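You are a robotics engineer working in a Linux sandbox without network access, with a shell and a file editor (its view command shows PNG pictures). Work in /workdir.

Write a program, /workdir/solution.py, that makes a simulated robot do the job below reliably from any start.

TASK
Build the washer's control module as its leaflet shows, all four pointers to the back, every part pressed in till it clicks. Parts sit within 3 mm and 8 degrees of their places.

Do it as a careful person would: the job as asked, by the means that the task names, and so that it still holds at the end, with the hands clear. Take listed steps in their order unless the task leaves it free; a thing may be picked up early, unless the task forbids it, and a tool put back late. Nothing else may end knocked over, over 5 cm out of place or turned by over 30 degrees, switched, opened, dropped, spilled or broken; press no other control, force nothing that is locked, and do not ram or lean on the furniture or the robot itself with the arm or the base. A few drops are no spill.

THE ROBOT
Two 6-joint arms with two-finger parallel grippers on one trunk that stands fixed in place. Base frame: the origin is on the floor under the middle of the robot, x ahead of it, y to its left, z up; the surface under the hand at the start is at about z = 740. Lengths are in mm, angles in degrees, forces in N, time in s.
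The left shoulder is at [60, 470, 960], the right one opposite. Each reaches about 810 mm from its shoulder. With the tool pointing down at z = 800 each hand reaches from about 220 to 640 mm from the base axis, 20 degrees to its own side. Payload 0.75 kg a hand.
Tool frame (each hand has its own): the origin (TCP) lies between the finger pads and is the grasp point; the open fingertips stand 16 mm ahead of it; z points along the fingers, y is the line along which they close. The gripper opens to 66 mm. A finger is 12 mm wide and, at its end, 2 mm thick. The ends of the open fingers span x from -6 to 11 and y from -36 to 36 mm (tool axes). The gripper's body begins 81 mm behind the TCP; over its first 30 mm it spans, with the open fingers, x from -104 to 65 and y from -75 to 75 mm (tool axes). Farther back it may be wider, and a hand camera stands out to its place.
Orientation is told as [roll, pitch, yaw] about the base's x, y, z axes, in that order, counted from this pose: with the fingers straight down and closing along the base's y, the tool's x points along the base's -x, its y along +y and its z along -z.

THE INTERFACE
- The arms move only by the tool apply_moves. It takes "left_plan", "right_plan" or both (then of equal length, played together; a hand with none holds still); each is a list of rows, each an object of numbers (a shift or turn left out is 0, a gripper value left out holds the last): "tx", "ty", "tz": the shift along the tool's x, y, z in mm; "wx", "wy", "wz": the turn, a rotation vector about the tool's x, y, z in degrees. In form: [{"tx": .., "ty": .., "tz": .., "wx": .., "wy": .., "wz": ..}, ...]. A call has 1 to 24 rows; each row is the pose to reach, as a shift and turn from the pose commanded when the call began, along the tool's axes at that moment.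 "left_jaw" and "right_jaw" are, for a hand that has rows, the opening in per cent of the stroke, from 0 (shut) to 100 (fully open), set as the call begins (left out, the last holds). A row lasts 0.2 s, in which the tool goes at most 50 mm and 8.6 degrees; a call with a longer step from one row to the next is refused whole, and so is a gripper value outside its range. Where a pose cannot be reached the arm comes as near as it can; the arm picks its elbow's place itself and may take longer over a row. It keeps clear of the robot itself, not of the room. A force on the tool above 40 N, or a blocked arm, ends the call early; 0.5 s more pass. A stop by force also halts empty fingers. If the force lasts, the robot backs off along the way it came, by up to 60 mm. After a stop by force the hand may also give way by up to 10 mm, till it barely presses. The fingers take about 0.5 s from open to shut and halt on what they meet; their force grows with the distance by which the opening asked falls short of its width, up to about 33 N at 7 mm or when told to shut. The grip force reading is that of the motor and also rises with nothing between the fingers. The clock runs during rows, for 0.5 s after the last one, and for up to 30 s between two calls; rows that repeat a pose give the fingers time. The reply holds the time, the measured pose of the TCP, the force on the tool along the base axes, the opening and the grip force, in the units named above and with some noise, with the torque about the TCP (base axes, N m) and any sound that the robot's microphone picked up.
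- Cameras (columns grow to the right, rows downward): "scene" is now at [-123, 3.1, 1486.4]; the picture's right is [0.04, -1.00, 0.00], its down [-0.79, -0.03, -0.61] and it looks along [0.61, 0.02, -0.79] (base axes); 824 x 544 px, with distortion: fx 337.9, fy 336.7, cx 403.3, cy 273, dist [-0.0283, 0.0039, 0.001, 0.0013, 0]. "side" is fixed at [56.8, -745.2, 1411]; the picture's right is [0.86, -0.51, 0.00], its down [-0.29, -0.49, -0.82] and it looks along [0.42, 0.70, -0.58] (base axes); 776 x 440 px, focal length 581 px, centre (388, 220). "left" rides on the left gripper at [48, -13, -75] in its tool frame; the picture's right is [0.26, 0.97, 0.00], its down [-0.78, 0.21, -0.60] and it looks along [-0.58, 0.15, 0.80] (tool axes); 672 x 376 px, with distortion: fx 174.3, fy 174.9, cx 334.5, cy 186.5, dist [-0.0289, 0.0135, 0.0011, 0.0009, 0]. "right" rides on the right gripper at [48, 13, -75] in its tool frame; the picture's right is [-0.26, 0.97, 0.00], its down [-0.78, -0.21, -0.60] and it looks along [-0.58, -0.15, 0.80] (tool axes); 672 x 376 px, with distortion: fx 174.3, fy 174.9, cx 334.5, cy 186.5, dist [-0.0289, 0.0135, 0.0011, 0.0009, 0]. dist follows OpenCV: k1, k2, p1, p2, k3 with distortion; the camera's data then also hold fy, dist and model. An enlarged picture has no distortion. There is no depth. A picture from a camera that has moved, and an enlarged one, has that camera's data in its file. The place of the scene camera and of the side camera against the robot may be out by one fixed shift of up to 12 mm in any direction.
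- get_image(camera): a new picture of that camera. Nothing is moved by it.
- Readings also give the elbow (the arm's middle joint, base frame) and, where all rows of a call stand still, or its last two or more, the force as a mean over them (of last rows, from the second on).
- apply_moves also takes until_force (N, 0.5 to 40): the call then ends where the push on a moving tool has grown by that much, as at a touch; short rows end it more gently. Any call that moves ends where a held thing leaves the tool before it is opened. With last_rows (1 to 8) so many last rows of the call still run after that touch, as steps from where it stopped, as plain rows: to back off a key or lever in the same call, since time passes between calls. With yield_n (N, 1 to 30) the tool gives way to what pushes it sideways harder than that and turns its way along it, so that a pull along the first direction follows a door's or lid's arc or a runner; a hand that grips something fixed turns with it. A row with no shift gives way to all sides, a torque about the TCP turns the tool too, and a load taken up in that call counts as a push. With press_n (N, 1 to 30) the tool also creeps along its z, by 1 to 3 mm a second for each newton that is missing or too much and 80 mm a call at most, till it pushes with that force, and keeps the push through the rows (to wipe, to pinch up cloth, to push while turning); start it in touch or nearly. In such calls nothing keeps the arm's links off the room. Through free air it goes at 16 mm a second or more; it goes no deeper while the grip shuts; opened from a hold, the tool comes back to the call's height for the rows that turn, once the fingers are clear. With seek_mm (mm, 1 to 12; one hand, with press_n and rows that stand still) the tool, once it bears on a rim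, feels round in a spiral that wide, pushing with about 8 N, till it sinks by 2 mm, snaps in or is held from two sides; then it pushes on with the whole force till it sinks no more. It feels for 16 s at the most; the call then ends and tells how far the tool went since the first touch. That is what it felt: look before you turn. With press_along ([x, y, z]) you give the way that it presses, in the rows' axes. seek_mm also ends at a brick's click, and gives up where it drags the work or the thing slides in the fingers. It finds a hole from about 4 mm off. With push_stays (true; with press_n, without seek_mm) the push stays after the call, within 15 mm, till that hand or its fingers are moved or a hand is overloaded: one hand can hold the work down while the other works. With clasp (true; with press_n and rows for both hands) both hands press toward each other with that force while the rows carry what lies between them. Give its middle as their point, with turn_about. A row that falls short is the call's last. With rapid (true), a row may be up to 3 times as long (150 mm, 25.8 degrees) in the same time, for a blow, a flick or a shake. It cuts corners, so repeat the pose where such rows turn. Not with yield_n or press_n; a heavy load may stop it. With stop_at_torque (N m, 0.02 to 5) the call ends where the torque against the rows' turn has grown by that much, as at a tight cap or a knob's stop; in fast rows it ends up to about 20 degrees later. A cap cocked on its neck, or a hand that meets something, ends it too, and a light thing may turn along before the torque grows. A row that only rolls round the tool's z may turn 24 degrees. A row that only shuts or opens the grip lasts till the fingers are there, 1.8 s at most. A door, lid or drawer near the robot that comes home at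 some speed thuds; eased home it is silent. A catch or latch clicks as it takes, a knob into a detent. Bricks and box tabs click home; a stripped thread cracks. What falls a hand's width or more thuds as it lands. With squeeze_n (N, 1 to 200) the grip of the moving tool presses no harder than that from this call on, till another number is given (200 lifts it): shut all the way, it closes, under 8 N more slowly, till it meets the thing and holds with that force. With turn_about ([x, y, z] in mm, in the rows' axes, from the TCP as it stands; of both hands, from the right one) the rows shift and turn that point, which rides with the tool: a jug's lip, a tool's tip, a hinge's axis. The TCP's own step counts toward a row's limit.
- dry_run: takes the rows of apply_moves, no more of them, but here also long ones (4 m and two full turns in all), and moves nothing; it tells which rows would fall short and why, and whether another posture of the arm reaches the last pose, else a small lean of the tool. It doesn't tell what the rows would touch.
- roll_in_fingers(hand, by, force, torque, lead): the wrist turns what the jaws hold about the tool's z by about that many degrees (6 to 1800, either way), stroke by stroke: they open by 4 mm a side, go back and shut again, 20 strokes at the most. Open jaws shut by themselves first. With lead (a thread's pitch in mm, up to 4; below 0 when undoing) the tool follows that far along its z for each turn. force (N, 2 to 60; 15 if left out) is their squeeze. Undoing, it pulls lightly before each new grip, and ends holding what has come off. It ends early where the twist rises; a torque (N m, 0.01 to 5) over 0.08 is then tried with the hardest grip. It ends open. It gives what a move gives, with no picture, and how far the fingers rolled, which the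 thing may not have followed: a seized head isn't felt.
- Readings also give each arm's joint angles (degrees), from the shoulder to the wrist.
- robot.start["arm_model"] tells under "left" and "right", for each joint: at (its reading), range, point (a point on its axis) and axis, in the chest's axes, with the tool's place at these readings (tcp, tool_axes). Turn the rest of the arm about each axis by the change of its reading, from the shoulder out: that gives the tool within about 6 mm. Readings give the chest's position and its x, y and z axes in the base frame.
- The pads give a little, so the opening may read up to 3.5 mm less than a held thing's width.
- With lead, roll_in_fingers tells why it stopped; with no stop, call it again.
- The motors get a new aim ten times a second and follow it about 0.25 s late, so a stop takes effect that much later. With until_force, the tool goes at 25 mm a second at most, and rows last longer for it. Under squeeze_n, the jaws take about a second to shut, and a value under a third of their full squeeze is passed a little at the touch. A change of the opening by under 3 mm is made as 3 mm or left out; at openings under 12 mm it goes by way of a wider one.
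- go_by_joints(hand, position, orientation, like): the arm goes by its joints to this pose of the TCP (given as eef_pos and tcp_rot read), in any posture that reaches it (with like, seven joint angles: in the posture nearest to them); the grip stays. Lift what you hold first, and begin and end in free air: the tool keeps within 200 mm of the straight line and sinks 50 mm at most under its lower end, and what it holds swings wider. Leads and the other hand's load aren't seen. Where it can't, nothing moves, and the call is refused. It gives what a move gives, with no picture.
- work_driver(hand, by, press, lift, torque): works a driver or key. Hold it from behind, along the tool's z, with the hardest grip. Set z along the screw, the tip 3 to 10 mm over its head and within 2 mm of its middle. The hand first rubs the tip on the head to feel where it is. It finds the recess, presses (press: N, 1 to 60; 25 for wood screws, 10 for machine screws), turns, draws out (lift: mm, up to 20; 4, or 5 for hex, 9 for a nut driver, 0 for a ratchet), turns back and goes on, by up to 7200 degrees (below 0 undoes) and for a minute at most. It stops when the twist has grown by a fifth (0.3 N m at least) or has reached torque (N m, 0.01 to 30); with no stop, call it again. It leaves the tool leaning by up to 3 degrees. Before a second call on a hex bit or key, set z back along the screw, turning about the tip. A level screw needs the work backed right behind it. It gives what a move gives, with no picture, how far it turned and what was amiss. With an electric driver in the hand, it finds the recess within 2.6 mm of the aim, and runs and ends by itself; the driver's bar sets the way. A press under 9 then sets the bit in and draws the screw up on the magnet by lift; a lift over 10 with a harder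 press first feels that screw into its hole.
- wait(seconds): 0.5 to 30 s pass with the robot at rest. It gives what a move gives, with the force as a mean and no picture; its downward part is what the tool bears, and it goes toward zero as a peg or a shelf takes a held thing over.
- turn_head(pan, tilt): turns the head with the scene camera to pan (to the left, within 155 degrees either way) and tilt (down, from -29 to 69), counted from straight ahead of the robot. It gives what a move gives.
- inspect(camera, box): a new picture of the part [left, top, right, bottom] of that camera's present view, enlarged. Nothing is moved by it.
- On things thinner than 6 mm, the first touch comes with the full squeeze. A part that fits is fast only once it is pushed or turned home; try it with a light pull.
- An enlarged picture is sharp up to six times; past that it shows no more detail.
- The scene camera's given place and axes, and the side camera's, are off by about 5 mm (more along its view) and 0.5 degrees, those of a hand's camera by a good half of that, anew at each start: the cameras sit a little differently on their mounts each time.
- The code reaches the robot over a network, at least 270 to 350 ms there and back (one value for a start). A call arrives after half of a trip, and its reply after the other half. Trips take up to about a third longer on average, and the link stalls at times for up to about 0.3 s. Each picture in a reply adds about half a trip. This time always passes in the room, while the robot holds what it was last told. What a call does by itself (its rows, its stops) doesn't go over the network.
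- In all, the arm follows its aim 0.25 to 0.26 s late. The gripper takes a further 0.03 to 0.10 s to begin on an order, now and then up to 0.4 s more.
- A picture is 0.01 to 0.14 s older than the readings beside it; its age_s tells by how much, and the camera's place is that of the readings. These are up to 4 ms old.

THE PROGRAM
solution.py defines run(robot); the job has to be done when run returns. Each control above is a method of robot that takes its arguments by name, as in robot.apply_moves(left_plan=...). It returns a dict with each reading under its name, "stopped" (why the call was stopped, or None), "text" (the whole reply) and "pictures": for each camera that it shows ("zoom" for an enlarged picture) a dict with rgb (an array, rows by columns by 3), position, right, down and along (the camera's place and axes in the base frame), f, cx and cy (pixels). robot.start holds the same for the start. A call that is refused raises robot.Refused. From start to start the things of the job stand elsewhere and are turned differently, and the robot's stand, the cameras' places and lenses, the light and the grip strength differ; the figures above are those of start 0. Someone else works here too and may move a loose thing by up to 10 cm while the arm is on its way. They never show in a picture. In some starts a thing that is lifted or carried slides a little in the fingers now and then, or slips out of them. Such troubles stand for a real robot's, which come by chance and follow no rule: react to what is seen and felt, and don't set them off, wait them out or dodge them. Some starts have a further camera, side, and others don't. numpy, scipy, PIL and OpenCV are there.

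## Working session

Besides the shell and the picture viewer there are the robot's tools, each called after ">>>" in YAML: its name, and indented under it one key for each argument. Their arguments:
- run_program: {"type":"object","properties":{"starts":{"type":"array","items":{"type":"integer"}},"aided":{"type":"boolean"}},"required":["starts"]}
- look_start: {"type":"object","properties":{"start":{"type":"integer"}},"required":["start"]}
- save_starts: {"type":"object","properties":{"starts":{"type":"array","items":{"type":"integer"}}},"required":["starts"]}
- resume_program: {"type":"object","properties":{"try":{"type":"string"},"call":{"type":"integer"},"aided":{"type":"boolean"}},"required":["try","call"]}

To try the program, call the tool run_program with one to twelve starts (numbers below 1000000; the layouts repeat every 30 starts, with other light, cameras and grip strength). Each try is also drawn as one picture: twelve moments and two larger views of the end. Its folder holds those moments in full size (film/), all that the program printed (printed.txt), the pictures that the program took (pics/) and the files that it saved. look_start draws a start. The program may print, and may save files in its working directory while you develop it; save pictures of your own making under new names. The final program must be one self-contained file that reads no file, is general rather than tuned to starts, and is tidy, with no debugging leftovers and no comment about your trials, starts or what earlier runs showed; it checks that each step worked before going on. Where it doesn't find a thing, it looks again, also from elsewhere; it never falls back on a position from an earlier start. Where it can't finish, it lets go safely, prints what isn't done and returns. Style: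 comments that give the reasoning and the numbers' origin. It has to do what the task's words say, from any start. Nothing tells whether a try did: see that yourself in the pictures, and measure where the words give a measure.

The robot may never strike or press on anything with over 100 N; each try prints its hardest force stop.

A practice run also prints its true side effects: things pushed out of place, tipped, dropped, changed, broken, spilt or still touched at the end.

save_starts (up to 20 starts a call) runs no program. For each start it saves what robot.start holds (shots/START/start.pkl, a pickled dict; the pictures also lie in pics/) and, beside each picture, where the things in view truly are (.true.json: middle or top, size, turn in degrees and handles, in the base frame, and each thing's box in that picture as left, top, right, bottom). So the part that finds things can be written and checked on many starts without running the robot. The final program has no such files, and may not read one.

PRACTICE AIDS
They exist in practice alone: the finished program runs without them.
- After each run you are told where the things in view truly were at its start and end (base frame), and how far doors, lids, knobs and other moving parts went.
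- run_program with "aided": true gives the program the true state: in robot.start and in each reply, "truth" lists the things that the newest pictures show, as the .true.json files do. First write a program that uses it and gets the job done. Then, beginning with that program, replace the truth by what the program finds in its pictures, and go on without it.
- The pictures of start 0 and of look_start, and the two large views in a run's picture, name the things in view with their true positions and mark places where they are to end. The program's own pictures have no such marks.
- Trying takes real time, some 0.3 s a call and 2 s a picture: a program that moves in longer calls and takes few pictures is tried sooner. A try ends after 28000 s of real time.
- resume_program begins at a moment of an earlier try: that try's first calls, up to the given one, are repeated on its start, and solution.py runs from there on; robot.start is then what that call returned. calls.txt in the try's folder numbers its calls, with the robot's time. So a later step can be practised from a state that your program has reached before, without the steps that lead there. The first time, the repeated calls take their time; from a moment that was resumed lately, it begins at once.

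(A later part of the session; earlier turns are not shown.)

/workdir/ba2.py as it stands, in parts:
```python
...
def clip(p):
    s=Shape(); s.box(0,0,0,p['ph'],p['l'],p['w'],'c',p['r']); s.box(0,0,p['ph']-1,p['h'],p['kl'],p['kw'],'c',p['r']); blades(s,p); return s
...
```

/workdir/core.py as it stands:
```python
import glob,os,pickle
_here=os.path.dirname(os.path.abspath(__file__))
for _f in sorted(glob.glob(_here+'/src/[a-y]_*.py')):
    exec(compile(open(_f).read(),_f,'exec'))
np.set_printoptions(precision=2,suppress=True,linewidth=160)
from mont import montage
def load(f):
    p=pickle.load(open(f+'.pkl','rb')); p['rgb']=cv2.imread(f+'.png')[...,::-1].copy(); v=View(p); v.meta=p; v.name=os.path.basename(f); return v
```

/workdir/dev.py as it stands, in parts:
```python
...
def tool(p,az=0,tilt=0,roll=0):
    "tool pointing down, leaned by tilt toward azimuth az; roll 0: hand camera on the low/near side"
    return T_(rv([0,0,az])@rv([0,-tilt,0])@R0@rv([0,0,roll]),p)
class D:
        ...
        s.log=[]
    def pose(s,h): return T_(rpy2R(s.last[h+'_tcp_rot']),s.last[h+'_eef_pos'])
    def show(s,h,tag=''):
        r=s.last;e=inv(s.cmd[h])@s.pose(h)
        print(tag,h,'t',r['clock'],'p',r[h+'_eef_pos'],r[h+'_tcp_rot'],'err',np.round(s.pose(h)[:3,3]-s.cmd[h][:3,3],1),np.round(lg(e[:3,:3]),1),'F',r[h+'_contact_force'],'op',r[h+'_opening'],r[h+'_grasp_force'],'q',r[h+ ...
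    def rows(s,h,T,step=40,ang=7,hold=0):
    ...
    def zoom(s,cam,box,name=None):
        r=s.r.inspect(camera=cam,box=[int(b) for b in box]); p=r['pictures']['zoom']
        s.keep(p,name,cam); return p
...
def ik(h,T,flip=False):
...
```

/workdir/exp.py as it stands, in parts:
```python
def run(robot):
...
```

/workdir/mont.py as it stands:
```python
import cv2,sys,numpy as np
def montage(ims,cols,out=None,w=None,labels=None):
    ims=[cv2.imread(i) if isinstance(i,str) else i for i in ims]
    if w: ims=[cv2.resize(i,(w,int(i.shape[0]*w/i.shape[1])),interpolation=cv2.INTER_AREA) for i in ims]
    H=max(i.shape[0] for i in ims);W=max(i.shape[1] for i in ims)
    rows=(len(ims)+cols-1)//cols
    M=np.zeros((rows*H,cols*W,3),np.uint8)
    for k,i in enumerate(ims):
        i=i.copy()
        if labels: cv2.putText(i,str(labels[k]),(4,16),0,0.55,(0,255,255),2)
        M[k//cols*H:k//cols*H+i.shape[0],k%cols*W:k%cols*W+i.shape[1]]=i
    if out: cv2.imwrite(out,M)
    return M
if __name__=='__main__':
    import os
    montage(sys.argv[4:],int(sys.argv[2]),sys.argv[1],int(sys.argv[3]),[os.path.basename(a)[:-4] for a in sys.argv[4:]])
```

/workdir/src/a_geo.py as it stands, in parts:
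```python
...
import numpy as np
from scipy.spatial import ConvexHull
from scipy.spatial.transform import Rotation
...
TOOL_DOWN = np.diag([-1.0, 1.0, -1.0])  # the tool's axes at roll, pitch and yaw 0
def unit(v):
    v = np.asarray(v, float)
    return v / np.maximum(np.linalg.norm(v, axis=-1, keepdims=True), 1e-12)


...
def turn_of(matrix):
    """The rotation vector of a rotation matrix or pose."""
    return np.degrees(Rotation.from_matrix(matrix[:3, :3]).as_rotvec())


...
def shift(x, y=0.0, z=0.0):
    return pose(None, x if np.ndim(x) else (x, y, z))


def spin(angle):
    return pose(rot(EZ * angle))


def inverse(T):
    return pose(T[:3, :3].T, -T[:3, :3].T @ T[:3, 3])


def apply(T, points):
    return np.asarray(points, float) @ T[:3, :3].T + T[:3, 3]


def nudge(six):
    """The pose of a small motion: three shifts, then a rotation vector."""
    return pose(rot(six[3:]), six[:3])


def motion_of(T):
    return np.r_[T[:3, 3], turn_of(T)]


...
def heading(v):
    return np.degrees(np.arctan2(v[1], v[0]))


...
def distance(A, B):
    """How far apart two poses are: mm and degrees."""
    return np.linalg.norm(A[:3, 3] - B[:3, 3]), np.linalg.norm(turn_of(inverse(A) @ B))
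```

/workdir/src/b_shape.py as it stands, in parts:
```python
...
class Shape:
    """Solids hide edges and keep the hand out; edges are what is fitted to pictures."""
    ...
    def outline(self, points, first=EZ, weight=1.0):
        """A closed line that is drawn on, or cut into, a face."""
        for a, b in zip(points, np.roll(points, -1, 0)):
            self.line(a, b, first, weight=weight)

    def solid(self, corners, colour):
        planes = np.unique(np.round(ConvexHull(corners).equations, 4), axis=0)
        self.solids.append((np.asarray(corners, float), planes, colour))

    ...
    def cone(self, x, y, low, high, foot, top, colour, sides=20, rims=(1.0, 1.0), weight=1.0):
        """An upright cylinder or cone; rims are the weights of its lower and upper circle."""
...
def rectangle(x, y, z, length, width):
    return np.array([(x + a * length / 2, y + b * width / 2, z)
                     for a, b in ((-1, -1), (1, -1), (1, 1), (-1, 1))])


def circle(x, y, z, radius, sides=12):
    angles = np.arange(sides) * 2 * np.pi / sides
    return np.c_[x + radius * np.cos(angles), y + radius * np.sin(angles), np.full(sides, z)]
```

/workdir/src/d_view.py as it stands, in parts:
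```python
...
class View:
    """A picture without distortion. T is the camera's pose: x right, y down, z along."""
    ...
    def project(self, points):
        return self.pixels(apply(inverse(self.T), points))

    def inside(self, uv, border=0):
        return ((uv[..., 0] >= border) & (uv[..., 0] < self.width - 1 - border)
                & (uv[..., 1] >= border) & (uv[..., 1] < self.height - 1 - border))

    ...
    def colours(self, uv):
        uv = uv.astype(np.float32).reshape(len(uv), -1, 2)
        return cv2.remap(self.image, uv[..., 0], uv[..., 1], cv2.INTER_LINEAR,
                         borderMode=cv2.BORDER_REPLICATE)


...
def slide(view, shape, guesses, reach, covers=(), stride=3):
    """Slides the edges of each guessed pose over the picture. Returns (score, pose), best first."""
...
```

View /workdir/tmp/m.png

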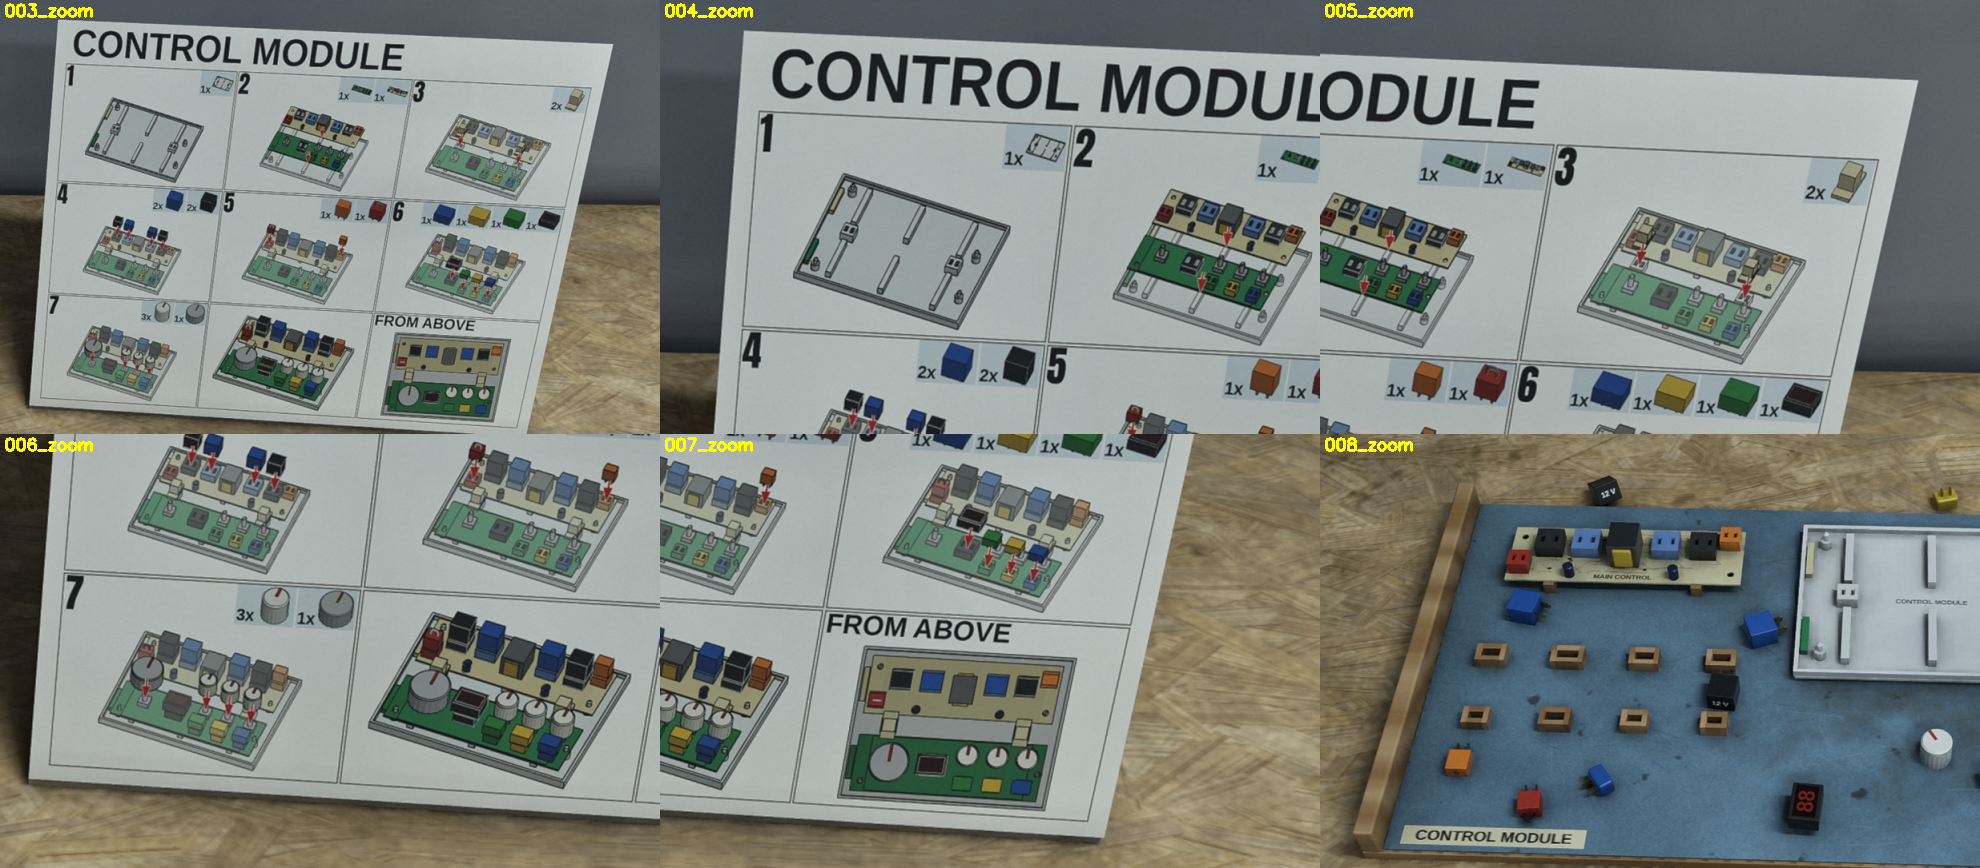

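```bash
cd /workdir; cat > src/c_models.py <<'EOF'
# ---------------------------------------------------------------------------------------------
# The things of the job. Their sizes were measured in close pictures; where they are is found anew
# in each run. Every thing has X to the back, Y to the left and Z up when it is built in.
# ---------------------------------------------------------------------------------------------

class Kind:
    """A kind of loose part. Its origin is the middle of the face that comes to rest on its seat."""

    def __init__(self, name, colour, size, pins=0.0, pitch=0.0, blade=4.5, radius=0.8):
        self.name, self.colour, self.pins, self.pitch = name, colour, pins, pitch
        self.size, self.height = np.array(size, float), float(size[2])  # of what the fingers take
        self.foot = 0.0  # the fingers stay above this
        self.round = not pins
        self.shape = shape = Shape()
        if self.round:
            r = size[0] / 2
            shape.cone(0, 0, 0, self.height - 1.2, r, r - 0.2, colour, 32, (0.3, 0.5))
            shape.cone(0, 0, self.height - 1.2, self.height, r - 0.2, r - 1.3, colour, 32, (0, 1))
            self.pointer = (0.06 * r + 0.1, 0.89 * r)
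            shape.box(np.mean(self.pointer), 0, self.height, self.height + 0.3,
                      np.ptp(self.pointer), 2.2, "red")
        elif name == "clip":
            self.foot = 3.0
            shape.box(0, 0, 0, self.foot, 26, 14, colour, 0.6)
            shape.box(0, 0, self.foot - 1, self.height, size[0], size[1], colour, 0.6)
        else:
            shape.box(0, 0, 0, self.height, size[0], size[1], colour, radius)
        for y in (-pitch / 2, pitch / 2) if pins else ():
            tip = rectangle(0, y, -pins, blade / 2, 0.5)
            shape.box(0, y, 2 - pins, 0, blade, 1.2, "brass", weight=0.5)
            shape.solid(np.r_[rectangle(0, y, 2 - pins, blade, 1.2), tip], "brass")
            shape.outline(tip, -EZ, 0.5)
        self.middle = np.array([0, 0, self.height / 2])


KINDS = {kind.name: kind for kind in (
    Kind("clip", "cream", (12, 11, 17), 7, 7),
    Kind("black relay", "black", (16, 20, 20), 8, 10, 5.5),
    Kind("blue relay", "blue", (16, 20, 20), 8, 10, 5.5),
    Kind("jumper", "red", (12, 15, 15), 7, 7),
    Kind("fuse", "orange", (10, 15, 17), 7, 7),
    Kind("display", "black", (20, 28, 13), 8, 12, 5.5),
    Kind("green key", "green", (13, 18, 11), 7, 7, radius=1.8),
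    Kind("yellow key", "yellow", (13, 18, 11), 7, 7, radius=1.8),
    Kind("blue key", "blue", (13, 18, 11), 7, 7, radius=1.8),
    Kind("dial", "white", (38, 38, 18.5)),
    Kind("knob", "white", (21, 21, 18.5)))}

BOARD_THICKNESS = 1.7
RIB_TOP = 13.5  # the housing's origin is on the mat, a board's in the middle of its upper face
BOARD_PLACES = {"main board": shift(37, 0, RIB_TOP + BOARD_THICKNESS),
                "knob board": shift(-37, 0, RIB_TOP + BOARD_THICKNESS)}

# The leaflet's steps 3 to 7: the part, what carries its socket, and its seat on that.
STEPS = (
    (("clip", "housing", (0, 62, 15.6)), ("clip", "housing", (0, -62, 15.6))),
    (("blue relay", "main board", (6, 30, 10.5)), ("blue relay", "main board", (6, -30, 10.5)),
     ("black relay", "main board", (6, 58, 10.5)), ("black relay", "main board", (6, -58, 10.5))),
    (("jumper", "main board", (-14, 78, 10.5)), ("fuse", "main board", (14, -78, 10.5))),
    (("green key", "knob board", (-14, -16, 9.5)), ("yellow key", "knob board", (-14, -44, 9.5)),
     ("blue key", "knob board", (-14, -72, 9.5)), ("display", "knob board", (2, 16, 10.5))),
    (("knob", "knob board", (13, -44, 6)), ("knob", "knob board", (13, -16, 6)),
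     ("knob", "knob board", (13, -72, 6)), ("dial", "knob board", (2, 56, 6))))
SOCKET_WIDTHS = {"relay": 20, "display": 21, "key": 14.1, "jumper": 15, "fuse": 15, "clip": 15}


def add_sockets(shape, carrier, floor):
    for name, on, (x, y, top) in itertools.chain(*STEPS):
        kind = KINDS[name]
        if on == carrier and kind.round:
            shape.box(x, y, 0, 6, 13, 13, "grey", 0.3)
            shape.cone(x, y, 6, 19.1, 3, 3, "grey", 12, (0.5, 0.5))
            shape.cone(x, y, 19.1, 20.3, 3, 1.9, "grey", 12, (0, 1))
        elif on == carrier:
            width = SOCKET_WIDTHS[name.split()[-1]]
            shape.box(x, y, floor, top, width, width, kind.colour)
            for side in (-0.5, 0.5):
                shape.outline(rectangle(x, y + side * kind.pitch, top, width * 0.12 + 4.7, 1.7),
                              weight=0.4)


def housing_shape():
    shape, length, width, floor, rim, wall = Shape(), 144.2, 196.2, 5.8, 10.7, 3.1
    shape.box(0, 0, 0, floor, length - 1, width - 1, "white", weight=0)
    for side in (-1, 1):
        shape.box(side * (length - wall) / 2, 0, 0, rim, wall, width, "white", weight=0)
        shape.box(0, side * (width - wall) / 2, 0, rim, length, wall, "white", weight=0)
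        shape.box(side * 37, 92, floor, rim, 32, 5.9, "white")  # the boards' colour marks
        for y in (-62, 0, 62):
            shape.box(side * 37, y, floor, RIB_TOP, 48, 6, "white")
    for z, inset, face, weight in ((rim, 0, EZ, 1), (3, 0, -EZ, 0.3),
                                   (rim, 2 * wall, EZ, 1), (floor, 2 * wall, -EZ, 0.5)):
        ring = rectangle(0, 0, z, length - inset, width - inset)
        for k, outward in enumerate((-EY, EX, EY, -EX)):
            shape.line(ring[k], ring[(k + 1) % 4], -outward if inset else outward, face,
                       weight=weight)
    for x, y in ((54, 80), (20, -80), (-54, 80), (-38, -84)):  # the posts for the boards' holes
        shape.cone(x, y, floor, RIB_TOP, 4.5, 4.5, "white", 16, (0.3, 1))
        shape.cone(x, y, RIB_TOP, 19.4, 2.25, 2.25, "white", 10, (0, 0))
        shape.cone(x, y, 19.4, 22.2, 2.25, 0.3, "white", 10, (0, 0))
    add_sockets(shape, "housing", floor)
    return shape


def board_shape(name):
    shape, main = Shape(), name == "main board"
    shape.box(0, 0, -BOARD_THICKNESS, 0, 54, 176, "cream" if main else "green")
    for x, y in ((17, 80), (-17, -80)) if main else ((-17, 80), (-1, -84)):
        shape.outline(circle(x, y, 0, 2.6))
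    add_sockets(shape, name, 0)
    if main:  # the transformer with its coil, and two capacitors
        shape.box(0, 0, 0, 22, 26, 22, "black", 0.4)
        shape.box(0, 0, 2.7, 19, 30.4, 12.3, "yellow", 1.5)
        for y in (-40, 40):
            shape.cone(-20.8, y, 0, 9.8, 4, 4, "black", 12)
    return shape


# The tray's origin is on its mat, in the middle between the rails, where the housing lies.
MAT_BACK, MAT_FRONT, MAT_SIDE, MAT_HEIGHT = 99.0, -217.0, 356.0, 11.0
NESTS = [(-58.8, y) for y in (315, 260, 205, 150)] \
    + [(-114.0, side * y) for side in (1, -1) for y in (315, 260, 205, 150)]
NEST_TOP = 9.7
STAND_PLACES = {"main board": shift(36, 230, 10 + BOARD_THICKNESS),
                "knob board": shift(36, -230, 10 + BOARD_THICKNESS)}


def nest_shape(length, width, top):
    shape = Shape()
    shape.box(0, 0, 0, top, length, width, "wood")
    shape.outline(rectangle(0, 0, top, length - 8.2, width - 8.2))
    return shape


def tray_shape():
    shape, x, length = Shape(), (MAT_BACK + MAT_FRONT) / 2, MAT_BACK - MAT_FRONT
    shape.box(x, 0, -MAT_HEIGHT, 0, length + 4, 2 * MAT_SIDE + 4, "mat", weight=0)
    shape.outline(rectangle(x, 0, 0, length + 0.3, 2 * MAT_SIDE - 0.6))
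    for side in (-1, 1):
        shape.box(x, side * 364.1, -5, 19.8, length + 3, 12.8, "wood", 1.0)
        for y in (175, 285):
            shape.box(36, side * y, 0, 10, 60, 7.8, "wood")
    for x, y in NESTS:  # they differ by a millimetre or two, so their edges count for less
        shape.add(nest_shape(14.2, 20, 9.3), shift(x, y), 0.3)
    return shape


HOUSING, TRAY = housing_shape(), tray_shape()
BOARDS = {name: board_shape(name) for name in BOARD_PLACES}

TIP = np.array([3.0, 0.0, 15.5])  # the middle between the fingers' ends, in the tool's axes
TIP_WIDTH = 10.0


def finger_section(back, opening):
    """The corners of the finger on the +y side, so far back from its end."""
    x = (TIP[0] - TIP_WIDTH / 2 - 0.458 * back, TIP[0] + TIP_WIDTH / 2 + 0.25 * back)
    y = (opening / 2 + 0.08 * back, opening / 2 + 1.3 + 0.49 * back)
    return np.array([(x[i], y[j], TIP[2] - back) for i, j in ((0, 0), (1, 0), (1, 1), (0, 1))])


def fingers_shape(opening):
    shape = Shape()
    near, far, root = (finger_section(back, opening) for back in (0, 60, 0))
    root = far * (1, 1, 0) + (0, 0, -80)
    for side in (-1, 1):
        for a, b in ((near, far), (far, root)):
            shape.solid(np.r_[a, b] * (1, side, 1), "black")
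    return shape


# The boxes of the gripper's body: the fingers' rail, the hand camera, the block opposite to it.
HAND_BOXES = (((-38, -77, -102), (30, 77, -78)), ((44, -26, -91), (62, 26, -73)),
              ((-120, -24, -142), (-70, 24, -98)))


def hand_points(opening):
    """Points on the fingers and the gripper's body, closest together near the fingertips."""
    points = []
    for back in (0, 1.5, 3, 5, 7, 9, 11.5, 14, 17, 20, 24, 28, 33, 39, 46, 53, 60):
        section = finger_section(back, opening)
        for a, b in zip(section, np.roll(section, -1, 0)):
            count = int(np.linalg.norm(b - a) / (2.5 + 0.1 * back)) + 1
            points.append(a + np.arange(count)[:, None] / count * (b - a))
    points = np.vstack(points)
    points = [points, points * (1, -1, 1)]
    for low, high in HAND_BOXES:
        xs, ys = (np.linspace(low[k], high[k], int((high[k] - low[k]) / 14) + 2) for k in (0, 1))
        points.append([(x, y, high[2]) for x in xs[[0, -1]] for y in ys])
        points.append([(x, y, z) for x in xs for y in ys[[0, -1]] for z in (low[2], high[2])])
    return np.vstack(points)


EOF
cat > src/e_arm.py <<'EOF'
# ---------------------------------------------------------------------------------------------
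# The arms: kinematics, what their readings are out by, and moves that allow for their friction.
# ---------------------------------------------------------------------------------------------

class Trouble(Exception):
    """A step did not go as planned; the job looks again and goes on from what it sees."""


# Link lengths and joint ranges as robot.start["arm_model"] gives them, less a margin of 6 degrees.
UPPER_ARM, ELBOW_OFFSET, FOREARM, HAND = 300.0, 59.55, 300.0, 200.0
JOINT_LOW = np.array([-169, -98, 8, -169, -99, -169.0])
JOINT_HIGH = np.array([169, 64, 172, 169, 120, 169.0])
LINK_TO_TOOL = np.array([[0, 0, 1.0], [0, 1, 0], [-1, 0, 0]])
ROW_STEP, ROW_TURN = 46.0, 8.0  # a little under what one row may do


def about(axis, angles):
    """Rotation matrices about the x, y or z axis, for an array of angles."""
    c, s = np.cos(np.radians(angles)), np.sin(np.radians(angles))
    R = np.zeros(np.shape(angles) + (3, 3))
    i, j = (axis + 1) % 3, (axis + 2) % 3
    R[..., axis, axis], R[..., i, i], R[..., j, j], R[..., j, i], R[..., i, j] = 1, c, c, s, -s
    return R


def between(A, B, count):
    """Poses on the straight way from A to B, B included."""
    way = turn_of(inverse(A) @ B)
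    return [pose(A[:3, :3] @ rot(way * k / count), A[:3, 3] + (B[:3, 3] - A[:3, 3]) * k / count)
            for k in range(1, count + 1)]


def rows_needed(A, B, step=ROW_STEP, turn=ROW_TURN):
    length, angle = distance(A, B)
    return int(max(length / step, angle / turn)) + 1


class Arm:
    """One arm. Joint angles and poses are the true ones unless they are called read or aimed."""

    def __init__(self, robot, name):
        self.robot, self.name, self.side = robot, name, (1 if name == "right" else -1)
        model = robot.start["arm_model"][name]
        self.shoulder = np.array(robot.start["chest position"]).round() + model["point"][1]
        self.offsets = np.zeros(6)  # true less read joint angles
        self.mount = np.eye(4)      # the camera's true place against its given one, in tool axes
        self.picture = robot.start["pictures"][name]
        self.take(robot.start)
        self.camera = inverse(self.forward(self.read)) @ View(self.picture).T
        self.aim = self.forward(self.read)
        self.jaw = 100.0
        # Aim less reading of each joint after it has turned backward and forward: its friction,
        # and for the shoulder and the elbow the arm's weight. Learnt further on the way.
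        self.lag = np.array([[-0.15, -2.45, -0.7, -0.15, -0.2, -0.2],
                             [0.15, -0.3, 0.15, 0.15, 0.2, 0.2]])

    # Kinematics

    def forward(self, q):
        q, s = np.asarray(q, float), self.side
        R = about(2, s * q[0]) @ about(1, q[1])
        place = self.shoulder + R @ (ELBOW_OFFSET, 0, UPPER_ARM)
        R = R @ about(1, q[2] - 90)
        place = place + R[:, 0] * FOREARM
        R = R @ about(0, s * q[3]) @ about(1, q[4]) @ about(0, s * q[5])
        return pose(R @ LINK_TO_TOOL, place + R[:, 0] * HAND)

    def joints(self, T):
        """The joint angles of one pose or many, elbow up and wrist bent down; NaN out of reach."""
        wrist = T[..., :3, 3] - HAND * T[..., :3, 2] - self.shoulder
        waist = np.degrees(np.arctan2(wrist[..., 1], wrist[..., 0]))
        upper, skew = np.hypot(UPPER_ARM, ELBOW_OFFSET), np.degrees(np.arctan2(ELBOW_OFFSET,
                                                                              UPPER_ARM))
        cosine = ((wrist ** 2).sum(-1) - upper ** 2 - FOREARM ** 2) / (2 * upper * FOREARM)
        bend = np.arccos(np.where(np.abs(cosine) < 1, cosine, np.nan))
        lean = np.degrees(np.arctan2(np.hypot(wrist[..., 0], wrist[..., 1]), wrist[..., 2])
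                          - np.arctan2(FOREARM * np.sin(bend), upper + FOREARM * np.cos(bend)))
        forearm = about(2, waist) @ about(1, lean + np.degrees(bend) - 90)
        M = np.swapaxes(forearm, -1, -2) @ T[..., :3, :3] @ LINK_TO_TOOL.T
        return np.stack([self.side * waist, lean - skew, np.degrees(bend) + skew,
                         self.side * np.degrees(np.arctan2(M[..., 1, 0], -M[..., 2, 0])),
                         np.degrees(np.arccos(M[..., 0, 0].clip(-1, 1))),
                         self.side * np.degrees(np.arctan2(M[..., 0, 1], M[..., 0, 2]))], -1)

    def strain(self, T):
        """0 for an easy pose, more toward a straight elbow or wrist, infinite out of reach."""
        q = self.joints(T)
        read = q - self.offsets
        with np.errstate(invalid="ignore"):
            fits = ((read > JOINT_LOW) & (read < JOINT_HIGH)).all(-1)
            fits &= (q[..., 2] > 29) & (q[..., 4] > 12) & (np.abs(q[..., 3]) < 115)
        cost = ((48 - q[..., 2]).clip(0) / 14) ** 2 + ((30 - q[..., 4]).clip(0) / 14) ** 2 \
            + ((np.abs(q[..., 3]) - 70).clip(0) / 35) ** 2
        return np.where(fits, cost, np.inf)

    def jacobian(self, q):
        """The TCP's shift (mm) and turn (degrees) in base axes for a degree of each joint."""
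        T = self.forward(q)
        moved = [self.forward(q + 0.01 * step) for step in np.eye(6)]
        return 100 * np.array([np.r_[M[:3, 3] - T[:3, 3], turn_of(M @ inverse(T))]
                               for M in moved]).T

    # Readings

    def take(self, reply):
        self.reply = reply
        turn = Rotation.from_euler("xyz", reply[self.name + "_tcp_rot"], degrees=True).as_matrix()
        self.read = self.joints(pose(turn @ TOOL_DOWN, reply[self.name + "_eef_pos"]))
        if np.isnan(self.read).any():
            self.read = np.delete(reply[self.name + "_joint angles"], 2)
        self.opening = reply[self.name + "_opening"]
        self.force = np.array(reply[self.name + "_contact_force"], float)

    @property
    def q(self):
        return self.read + self.offsets

    @property
    def T(self):
        return self.forward(self.q)

    def look(self, point, size):
        """An enlarged picture that spans size mm, top to bottom, around a point."""
        eye = self.T @ self.mount @ self.camera
        view = View(self.robot.inspect(camera=self.name, box=zoom_box(
            self.picture, apply(inverse(eye), point), size))["pictures"]["zoom"])
        self.read = view.read = self.joints(view.T @ inverse(self.camera))  # the arm creeps
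        view.tool = self.T
        view.T = view.tool @ self.mount @ self.camera
        view.covers = [(fingers_shape(self.opening), view.tool, 1.5)]
        return view

    # Moves

    def play(self, aims, jaw=None, **options):
        """Sends aimed poses as rows, in as few calls as may be. Returns what was heard."""
        rows, last = [], self.aim
        for aim in aims:
            rows += between(last, aim, rows_needed(last, aim))
            last = aim
        heard = ""
        while rows:
            back = inverse(self.aim)
            count = next((k for k, row in enumerate(rows[:24]) if
                          k and np.linalg.norm(turn_of(back @ row)) > 160), min(len(rows), 24))
            plan = {self.name + "_plan": [
                dict(zip(("tx", "ty", "tz", "wx", "wy", "wz"), motion_of(back @ row).tolist()))
                for row in rows[:count]]}
            if jaw is not None:
                self.jaw = plan[self.name + "_jaw"] = float(np.clip(jaw, 0, 100))
            self.take(self.robot.apply_moves(**plan, **options))
            heard += self.reply["text"]
            self.aim, rows = rows[count - 1], rows[count:]
            if self.reply["stopped"]:
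                self.aim = self.forward(self.read + self.lag.mean(0))
                raise Trouble(f"the {self.name} arm was stopped: {self.reply['stopped']}")
        return heard

    def aims_for(self, path):
        """Aims that make the joints pass through a list of angles in spite of their lag."""
        aims, last = [], self.q
        middle, play = self.lag.mean(0), (self.lag[1] - self.lag[0]) / 2
        for q in path:
            lag = middle + play * np.clip((q - last) / 0.06, -1, 1)
            if not aims:  # take up the slack first, so that all joints start together
                aims.append(self.forward(last - self.offsets + lag))
            aims.append(self.forward(q - self.offsets + lag))
            last = q
        if np.isnan(aims).any():
            raise Trouble(f"the {self.name} arm's way leads out of its reach")
        return aims

    def follow(self, path, jaw=None, **options):
        """Goes through a list of joint angles, and learns from where the arm comes to rest."""
        last_step = path[-1] - (path[-2] if len(path) > 1 else self.q)
        aims = self.aims_for(path)
        heard = self.play(aims + aims[-1:], jaw, **options)
        miss = (path[-1] - self.q).clip(-0.5, 0.5)
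        for way, turned in enumerate((last_step < -0.4, last_step > 0.4)):
            self.lag[way] += 0.12 * miss * turned
        return heard

    def line(self, T, step=40.0):
        """The joint angles along the straight way to a pose."""
        here = self.T
        return list(self.joints(np.array(between(here, T, rows_needed(here, T, step, 7.0)))))

    def glide(self, T, step=40.0, jaw=None):
        return self.follow(self.line(T, step), jaw)

    def settle(self, T, point=TIP, tolerance=(0.7, 0.7, 0.9), tries=6):
        """Corrects until a point that rides with the tool is where the pose T has it.

        Each move errs by some tenths of a millimetre, so this may take a few."""
        extra = np.zeros(6)
        for attempt in range(tries + 1):
            miss = apply(T, point) - apply(self.T, point)
            close = np.linalg.norm(miss / tolerance) < 1 and distance(T, self.T)[1] < 1.0
            if close or attempt == tries:
                return close
            # Keep the small turn that the tool has: then fewer joints have to reverse.
            turned = self.T if distance(T, self.T)[1] < 0.6 else T
            goal = self.joints(shift(apply(T, point) - apply(turned, point)) @ turned)
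            self.play(self.aims_for([goal + extra])[1:] * 2)
            extra = 0.5 * extra + 0.5 * (goal - self.q).clip(-0.4, 0.4)

    def travel(self, T, height, jaw=None, step=40.0):
        """Goes up until the fingertips are at a height, over to a pose, and down to it."""
        def lifted(P):
            return shift(0, 0, max(height - apply(P, TIP)[2], 0)) @ P
        here, start, end = self.T, lifted(self.T), lifted(T)
        path = self.line(start) if distance(here, start)[0] > 1 else []
        first, last = self.joints(start), self.joints(end)
        if np.isnan(first + last).any():
            raise Trouble(f"the {self.name} arm cannot rise far enough")
        # Between the two, the joints turn evenly and the hand is raised where that makes it dip.
        count = max(rows_needed(start, end, 38.0, 7.0), int(np.abs(last - first).max() / 9) + 1)
        for k in range(1, count + 1):
            q = first + (last - first) * k / count
            raised = self.joints(lifted(self.forward(q)))
            path.append(raised if np.abs(raised - q).max() < 30 else q)
        if distance(end, T)[0] > 1:
            path += list(self.joints(np.array(between(end, T, rows_needed(end, T, step)))))
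        return self.follow(path, jaw)

    def jump(self, T):
        """Goes to a pose in free air by the robot's own means, which makes the aim known again."""
        angles = Rotation.from_matrix(T[:3, :3] @ TOOL_DOWN).as_euler("xyz", degrees=True)
        self.take(self.robot.go_by_joints(hand=self.name, position=T[:3, 3].tolist(),
                                          orientation=angles.tolist(),
                                          like=np.insert(self.joints(T), 2, 0).tolist()))
        self.aim = T

    def grip(self, opening, rows=3, **options):
        """Sets the opening in mm. The joints rest in the middle of their play meanwhile."""
        rest = self.forward(self.read + self.lag.mean(0))
        return self.play([rest] * rows, opening / 0.66, **options)


def zoom_box(picture, point, size):
    """The box in a camera's plain picture that spans size mm around a point in its axes."""
    height, width = picture["rgb"].shape[:2]
    flat = point[:2] / max(point[2], 1.0)
    k1, k2 = picture["dist"][:2] if picture.get("dist") is not None else (0, 0)
    square = min(flat @ flat, 4.0)
    centre = flat * (1 + k1 * square + k2 * square ** 2) * picture["f"] \
        + (picture["cx"], picture["cy"])
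    span = size * picture["f"] * np.linalg.norm(point) / max(point[2], 1.0) ** 2
    half = np.array([width, height]) / 2 * np.clip(span / height, 1 / 6, 0.9)
    centre = np.clip(centre, half, np.array([width, height]) - half)
    return np.r_[centre - half, centre + half].round().astype(int).tolist()


EOF
python - <<'EOF'
from core import *
import dev
class R: start=pickle.load(open('shots/0/start.pkl','rb'))
for h in('left','right'):
    a=Arm(R,h); print(a.shoulder,a.read,R.start[h+'_joint angles'],motion_of(a.camera))
    T=dev.tool([400,-100*a.side,800],30,40,150); print(a.joints(T),dev.ik(h,T),np.abs(a.forward(a.joints(T))-T).max(),a.strain(T))
print(len(hand_points(20)))
EOF
```

```text
[ 60. 470. 960.] [40.47  7.78 92.01 -0.06 80.92 40.48] [40.5, 7.8, 0.0, 92.0, 0.0, 80.9, 40.4] [ 48.76 -12.04 -75.79 -30.96 -24.01  72.51]
[ 62.23  44.08  83.   -45.73  63.77 -32.7 ] [ 62.23  44.08   0.    83.   -45.73  63.77 -32.7 ] 7.105427357601002e-14 0.0
[  60. -470.  960.] [52.22 18.3  68.88  0.09 93.52 52.02] [52.2, 18.3, 0.0, 69.0, 0.1, 93.5, 52.0] [ 47.41  13.61 -75.21 -25.54 -33.4  100.9 ]
[  53.21   29.54  113.1   -91.05   14.67 -100.73] [  53.21   29.54    0.    113.1   -91.05   14.67 -100.73] 1.1368683772161603e-13 1.5602712943017396
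650
```

```bash
cd /workdir; python - <<'EOF'
from core import *
ims=[]
for s in range(20):
    d=pickle.load(open(f'shots/{s}/start.pkl','rb')); ims.append(d['pictures']['scene']['rgb'][...,::-1].copy())
montage(ims,5,'tmp/m.png',400)
EOF
```

```text
(no output)
```

View /workdir/tmp/m.png

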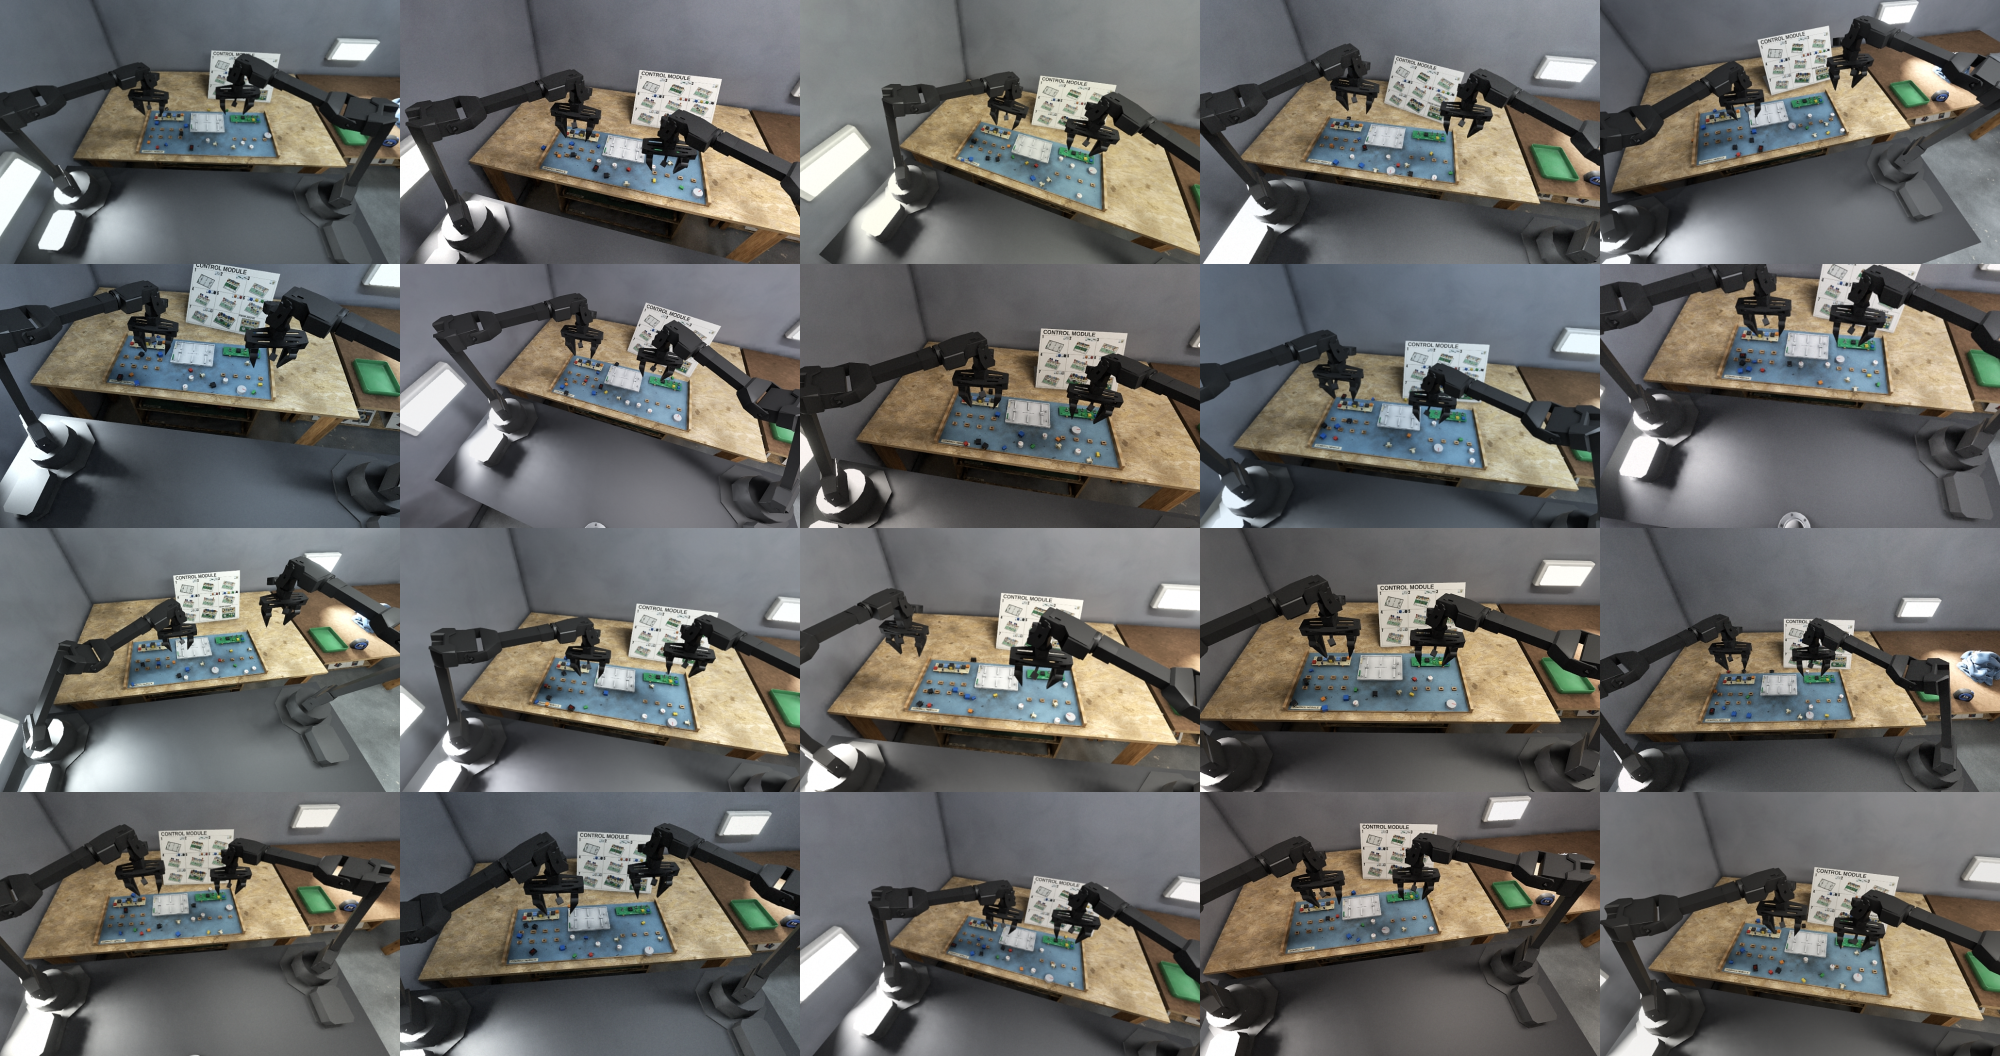

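```bash
cd /workdir; sed -i 's/^from scipy.spatial import ConvexHull/from scipy.optimize import least_squares\nfrom scipy.spatial import ConvexHull/' src/a_geo.py
cat > src/f_bench.py <<'EOF'
# ---------------------------------------------------------------------------------------------
# Finding the tray, and calibrating the arms on it.
# ---------------------------------------------------------------------------------------------

TABLE_HEIGHT = 740.0  # roughly, as the task gives it; the calibration measures the tray's own


def tool_pose(tip, azimuth=0.0, lean=0.0, roll=0.0):
    """The tool with its fingertips at a point, leaning from straight down toward an azimuth.

    At roll 0 the hand camera is on the low side of a leaning tool."""
    R = about(2, azimuth) @ about(1, -lean) @ TOOL_DOWN @ about(2, roll)
    return pose(R, np.asarray(tip, float) - R @ TIP)


def park_pose(arm):
    """Beside the tray, out of the scene camera's sight of it and out of the other arm's way."""
    return tool_pose(arm.shoulder + (270, -70 * arm.side, 30), -15 * arm.side)


def plain_pixels(picture, points):
    """Where points lie in a camera's plain picture, with its distortion."""
    axes = np.array([picture["right"], picture["down"], picture["along"]])
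    seen = (np.asarray(points, float) - picture["position"]) @ axes.T
    flat = seen[..., :2] / np.maximum(seen[..., 2:], 1.0)
    k1, k2 = picture["dist"][:2] if picture.get("dist") is not None else (0, 0)
    square = (flat ** 2).sum(-1, keepdims=True).clip(0, 4)
    return flat * (1 + k1 * square + k2 * square ** 2) * picture["f"] \
        + (picture["cx"], picture["cy"])


def mosaic(robot, picture, points):
    """One sharp view of the scene camera around some points, joined from enlarged pictures."""
    size = np.array(picture["rgb"].shape[1::-1])
    zoom = min(6.0, 2100 / picture["f"])  # about 0.45 mm to a pixel
    uv = plain_pixels(picture, points)
    low, high = uv.min(0).clip(0, size), uv.max(0).clip(0, size)
    tile = np.ceil(size / zoom)
    counts = np.ceil((high - low - 5) / (tile - 5)).clip(1).astype(int)
    starts = [np.linspace(low[k], high[k] - tile[k], counts[k]) if counts[k] > 1
              else np.array([(low[k] + high[k] - tile[k]) / 2]) for k in (0, 1)]
    tiles = []
    for corner in itertools.product(*starts):
        corner = np.clip(np.round(corner), 0, size - tile)
        box = np.r_[corner, corner + tile].astype(int).tolist()
        tiles.append(robot.inspect(camera="scene", box=box)["pictures"]["zoom"])
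    f = tiles[0]["f"]
    origins = np.array([-np.array([t["cx"], t["cy"]]) * f / t["f"] for t in tiles])
    centre = -origins.min(0).round()
    whole = tuple((origins.max(0) + centre + size).astype(int).tolist())
    rgb = np.zeros(whole[::-1] + (3,), np.uint8)
    for t, origin in zip(tiles, origins):
        M = np.c_[np.eye(2) * f / t["f"], origin + centre]
        cv2.warpAffine(np.ascontiguousarray(t["rgb"]), M, whole, rgb, cv2.INTER_LINEAR,
                       cv2.BORDER_TRANSPARENT)
    return View(dict(tiles[0], rgb=rgb, cx=centre[0], cy=centre[1]))


def find_mat(view):
    """The tray's rough pose: the large blue rectangle at the table's height, or None."""
    scale, origin = 4.0, np.array([100.0, -900.0])
    grid = np.stack(np.meshgrid(np.arange(250), np.arange(450), indexing="ij"), -1)
    level = TABLE_HEIGHT + MAT_HEIGHT
    uv = view.project(np.dstack([grid * scale + origin, np.full(grid.shape[:2], level)]))
    red, green, blue = np.moveaxis(view.colours(uv), -1, 0)
    mask = (blue > 1.3 * red + 3) & (green > 1.1 * red) & (blue > 1.08 * green) & view.inside(uv)
    mask = cv2.morphologyEx(mask.astype(np.uint8), cv2.MORPH_OPEN, np.ones((3, 3), np.uint8))
    count, labels, stats, _ = cv2.connectedComponentsWithStats(mask)
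    if count < 2:
        return None
    cells = np.argwhere(labels == 1 + stats[1:, cv2.CC_STAT_AREA].argmax())
    middle, sides, angle = cv2.minAreaRect((cells * scale + origin).astype(np.float32))
    expected = (MAT_BACK - MAT_FRONT, 2 * MAT_SIDE)
    if np.abs(np.sort(sides) - expected).max() > 60:
        return None
    yaw = (angle + (90 if sides[0] > sides[1] else 0) + 90) % 180 - 90
    return shift(*middle, level) @ spin(yaw) @ shift(-(MAT_BACK + MAT_FRONT) / 2)


def search(view, shape, T, reach, spread, covers=(), turns=(-4, -2, 0, 2, 4), depths=(0,)):
    """Fits a shape whose pose may be out by reach pixels, and by some turns and depths."""
    sight = unit(T[:3, 3] - view.T[:3, 3])
    guesses = [shift(sight * depth) @ T @ spin(turn) for turn in turns for depth in depths]
    fits = [fit([view], shape, guess, spread, covers, (10, 8, 6, 4, 3, 2, 1.5))
            for _, guess in slide(view, shape, guesses, reach, covers, 4)[:3]]
    return max(fits, key=lambda result: result[1], default=(T, 0.0, np.eye(6)))


# Views for the calibration: a point of the tray (its y counts toward the arm's own side), and the
# tool's azimuth (counted inward), lean and roll. They span the postures that the job uses.
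CALIBRATION_VIEWS = (((-20, 150), 20, 25, 0), ((-10, 20), 45, 45, 0), ((-70, 240), 100, 40, 0),
                     ((-70, 200), -60, 35, 0), ((-40, 170), 30, 0, 90), ((-10, 100), 0, 40, 180),
                     ((-30, 40), 80, 30, 180), ((-50, 220), 40, 5, -90))


def calibration_pose(arm, tray, target, azimuth, lean, roll):
    """A reachable pose whose camera looks past the fingers at the target, or as near as may be."""
    point = apply(tray, (target[0], -arm.side * target[1], 0))
    R = tool_pose((0, 0, 0), arm.side * azimuth, lean, arm.side * roll)[:3, :3]
    for pull in np.arange(0, 400, 20.0):
        aim = point + pull * unit((arm.shoulder + (250, 0, 0) - point) * (1, 1, 0))
        for gap in np.arange(170, 400, 10.0):
            T = pose(R, aim - R @ (arm.camera[:3, 3] + gap * unit((-0.15, 0, 1))))
            if apply(T, hand_points(66))[:, 2].min() > point[2] + 85:
                break
        if arm.strain(T) < 1.5:
            return T, aim
    return None


def solve_calibration(arms, tray, sightings):
    """Finds the joints' offsets, the cameras' mounts and the tray's pose that explain sightings.

    A sighting is the arm, its read angles and the tray's pose as its camera saw it."""
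    # The task tells of 2 to 6 degrees at the hand, and of some 3 mm and 0.3 degrees at its camera.
    doubt = np.r_[np.tile([3, 3, 3, 3, 3, 3, 3, 3, 3, 0.4, 0.4, 0.4], 2), 10, 10, 10, 0.1, 0.1, 1]
    level = shift(tray[:3, 3]) @ spin(heading(tray[:3, 0]))

    def misses(x):
        rows = []
        for arm, read, seen in sightings:
            own = x[12 * arms.index(arm):][:12]
            eye = arm.forward(read + own[:6]) @ nudge(own[6:]) @ arm.camera
            rows.append(motion_of(inverse(eye) @ level @ nudge(x[24:]) @ inverse(seen)))
        return np.array(rows)

    x = least_squares(lambda x: np.r_[(misses(x) / (0.6, 0.6, 0.6, 0.13, 0.13, 0.13)).ravel(),
                                      x / doubt], np.zeros(30), loss="soft_l1", f_scale=2.0).x
    for k, arm in enumerate(arms):
        arm.offsets, arm.mount = x[12 * k:][:6], nudge(x[12 * k + 6:][:6])
    return level @ nudge(x[24:]), misses(x)


EOF
cat > xdev.py <<'EOF'
import pickle, time
np.set_printoptions(precision=2,suppress=True,linewidth=200)
def save(view,name,**extra):
    cv2.imwrite(name+'.png',view.rgb[...,::-1])
    pickle.dump(dict({k:v for k,v in vars(view).items() if k not in('rgb','image','covers')},**extra),open(name+'.vw','wb'))
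EOF
cat >> core.py <<'EOF'
def loadv(f):
    f=f[:-3] if f.endswith('.vw') else f
    v=View.__new__(View); vars(v).update(pickle.load(open(f+'.vw','rb'))); v.rgb=cv2.imread(f+'.png')[...,::-1].copy()
    v.image=cv2.GaussianBlur(v.rgb.astype(np.float32),(0,0),0.8); v.name=os.path.basename(f)
    v.covers=[(fingers_shape(v.opening),v.tool,1.5)] if hasattr(v,'opening') else []
    return v
EOF
cat > mk.sh <<'EOF'
#!/bin/bash
# experiment build: all src pieces + dev helpers + given experiment file
cat src/[a-y]_*.py xdev.py "$@" > solution.py; python -m py_compile solution.py
EOF
chmod +x mk.sh
cat > x_setup.py <<'EOF'
def setup(robot):
    arms=[Arm(robot,n) for n in('left','right')]
    for a in arms: a.jump(park_pose(a))
    robot.turn_head(pan=0,tilt=50)
    pic=robot.get_image(camera='scene')['pictures']['scene']
    tray=find_mat(View(pic)); print('mat',motion_of(tray))
    view=mosaic(robot,pic,apply(tray,rectangle(-55,0,0,420,860)))
    stage=Shape().add(TRAY,np.eye(4)).add(HOUSING,np.eye(4))
    for n in BOARDS: stage.add(BOARDS[n],STAND_PLACES[n])
    tray,share,_=search(view,stage,tray,60,[8,8,8,.7,.7,2],turns=(-1,0,1),depths=(-12,0,12)); print('tray',motion_of(tray),share)
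    for n,sh,P in [('h',HOUSING,np.eye(4))]+[(n,BOARDS[n],STAND_PLACES[n]) for n in BOARDS]:
        r=fit([view],sh,tray@P,[5,5,.3,.1,.1,2]); print(n,motion_of(inverse(tray@P)@r[0]),r[1])
    save(view,'scene',tray=tray); scene_tray=tray
    sight=[]
    for a in arms:
        for k,spec in enumerate(CALIBRATION_VIEWS):
            found=calibration_pose(a,tray,*spec)
            if found is None: print('no pose',spec); continue
            a.travel(found[0],tray[2,3]+85)
            v=a.look(found[1],230); t0=time.time()
            first=not any(s[0] is a for s in sight)
            T,share,cov=search(v,stage,tray,120 if first else 50,[10,10,10,3,3,3],v.covers,turns=(-3,0,3),depths=(-12,0,12) if first else (0,))
            print(a.name,k,'pos',found[0][:3,3],'off',motion_of(inverse(v.T)@tray@inverse(T)@v.T),'share %.2f'%share,np.sqrt(np.diag(cov)),'t %.1f'%(time.time()-t0))
            save(v,f'cal_{a.name}{k}',opening=a.opening,seen=inverse(v.T)@T,share=share,camera=a.camera,side=a.name)
            if share>0.45:
                sight.append((a,v.read,inverse(v.T)@T)); tray,miss=solve_calibration(arms,tray,sight)
        a.travel(park_pose(a),tray[2,3]+85)
    print('tray',motion_of(tray)); print('rms',np.sqrt((miss**2).mean(0)))
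    for a in arms: print(a.name,a.offsets,motion_of(a.mount),a.lag)
    view.T=tray@inverse(scene_tray)@view.T
    return arms,tray,view
EOF
cat > exp.py <<'EOF'
def run(robot):
    arms,tray,view=setup(robot)
    a=arms[0]
    for i in range(4):
        a.travel(tool_pose((400,200,850),30*i,10*i,40*i),850)
        r=robot.inspect(camera='left',box=[200,50,400,162]); 
        if i==0: print([k for k in r])
        print(motion_of(inverse(a.forward(a.read))@View(r['pictures']['zoom']).T))
        if 'left_eef_pos' in r: a.take(r); print('  own',motion_of(inverse(a.forward(a.read))@View(r['pictures']['zoom']).T))
        r=robot.get_image(camera='left')
        if 'left_eef_pos' in r: a.take(r); print('  img',motion_of(inverse(a.forward(a.read))@View(r['pictures']['left']).T))
    for a in arms:
        a.travel(park_pose(a),850)
        for op in(20,0):
            a.grip(op); v=a.look(apply(a.T,TIP),60); save(v,f'own_{a.name}{op}',opening=a.opening); print(a.opening)
EOF
./mk.sh x_setup.py exp.py
```

```text
(no output)
```

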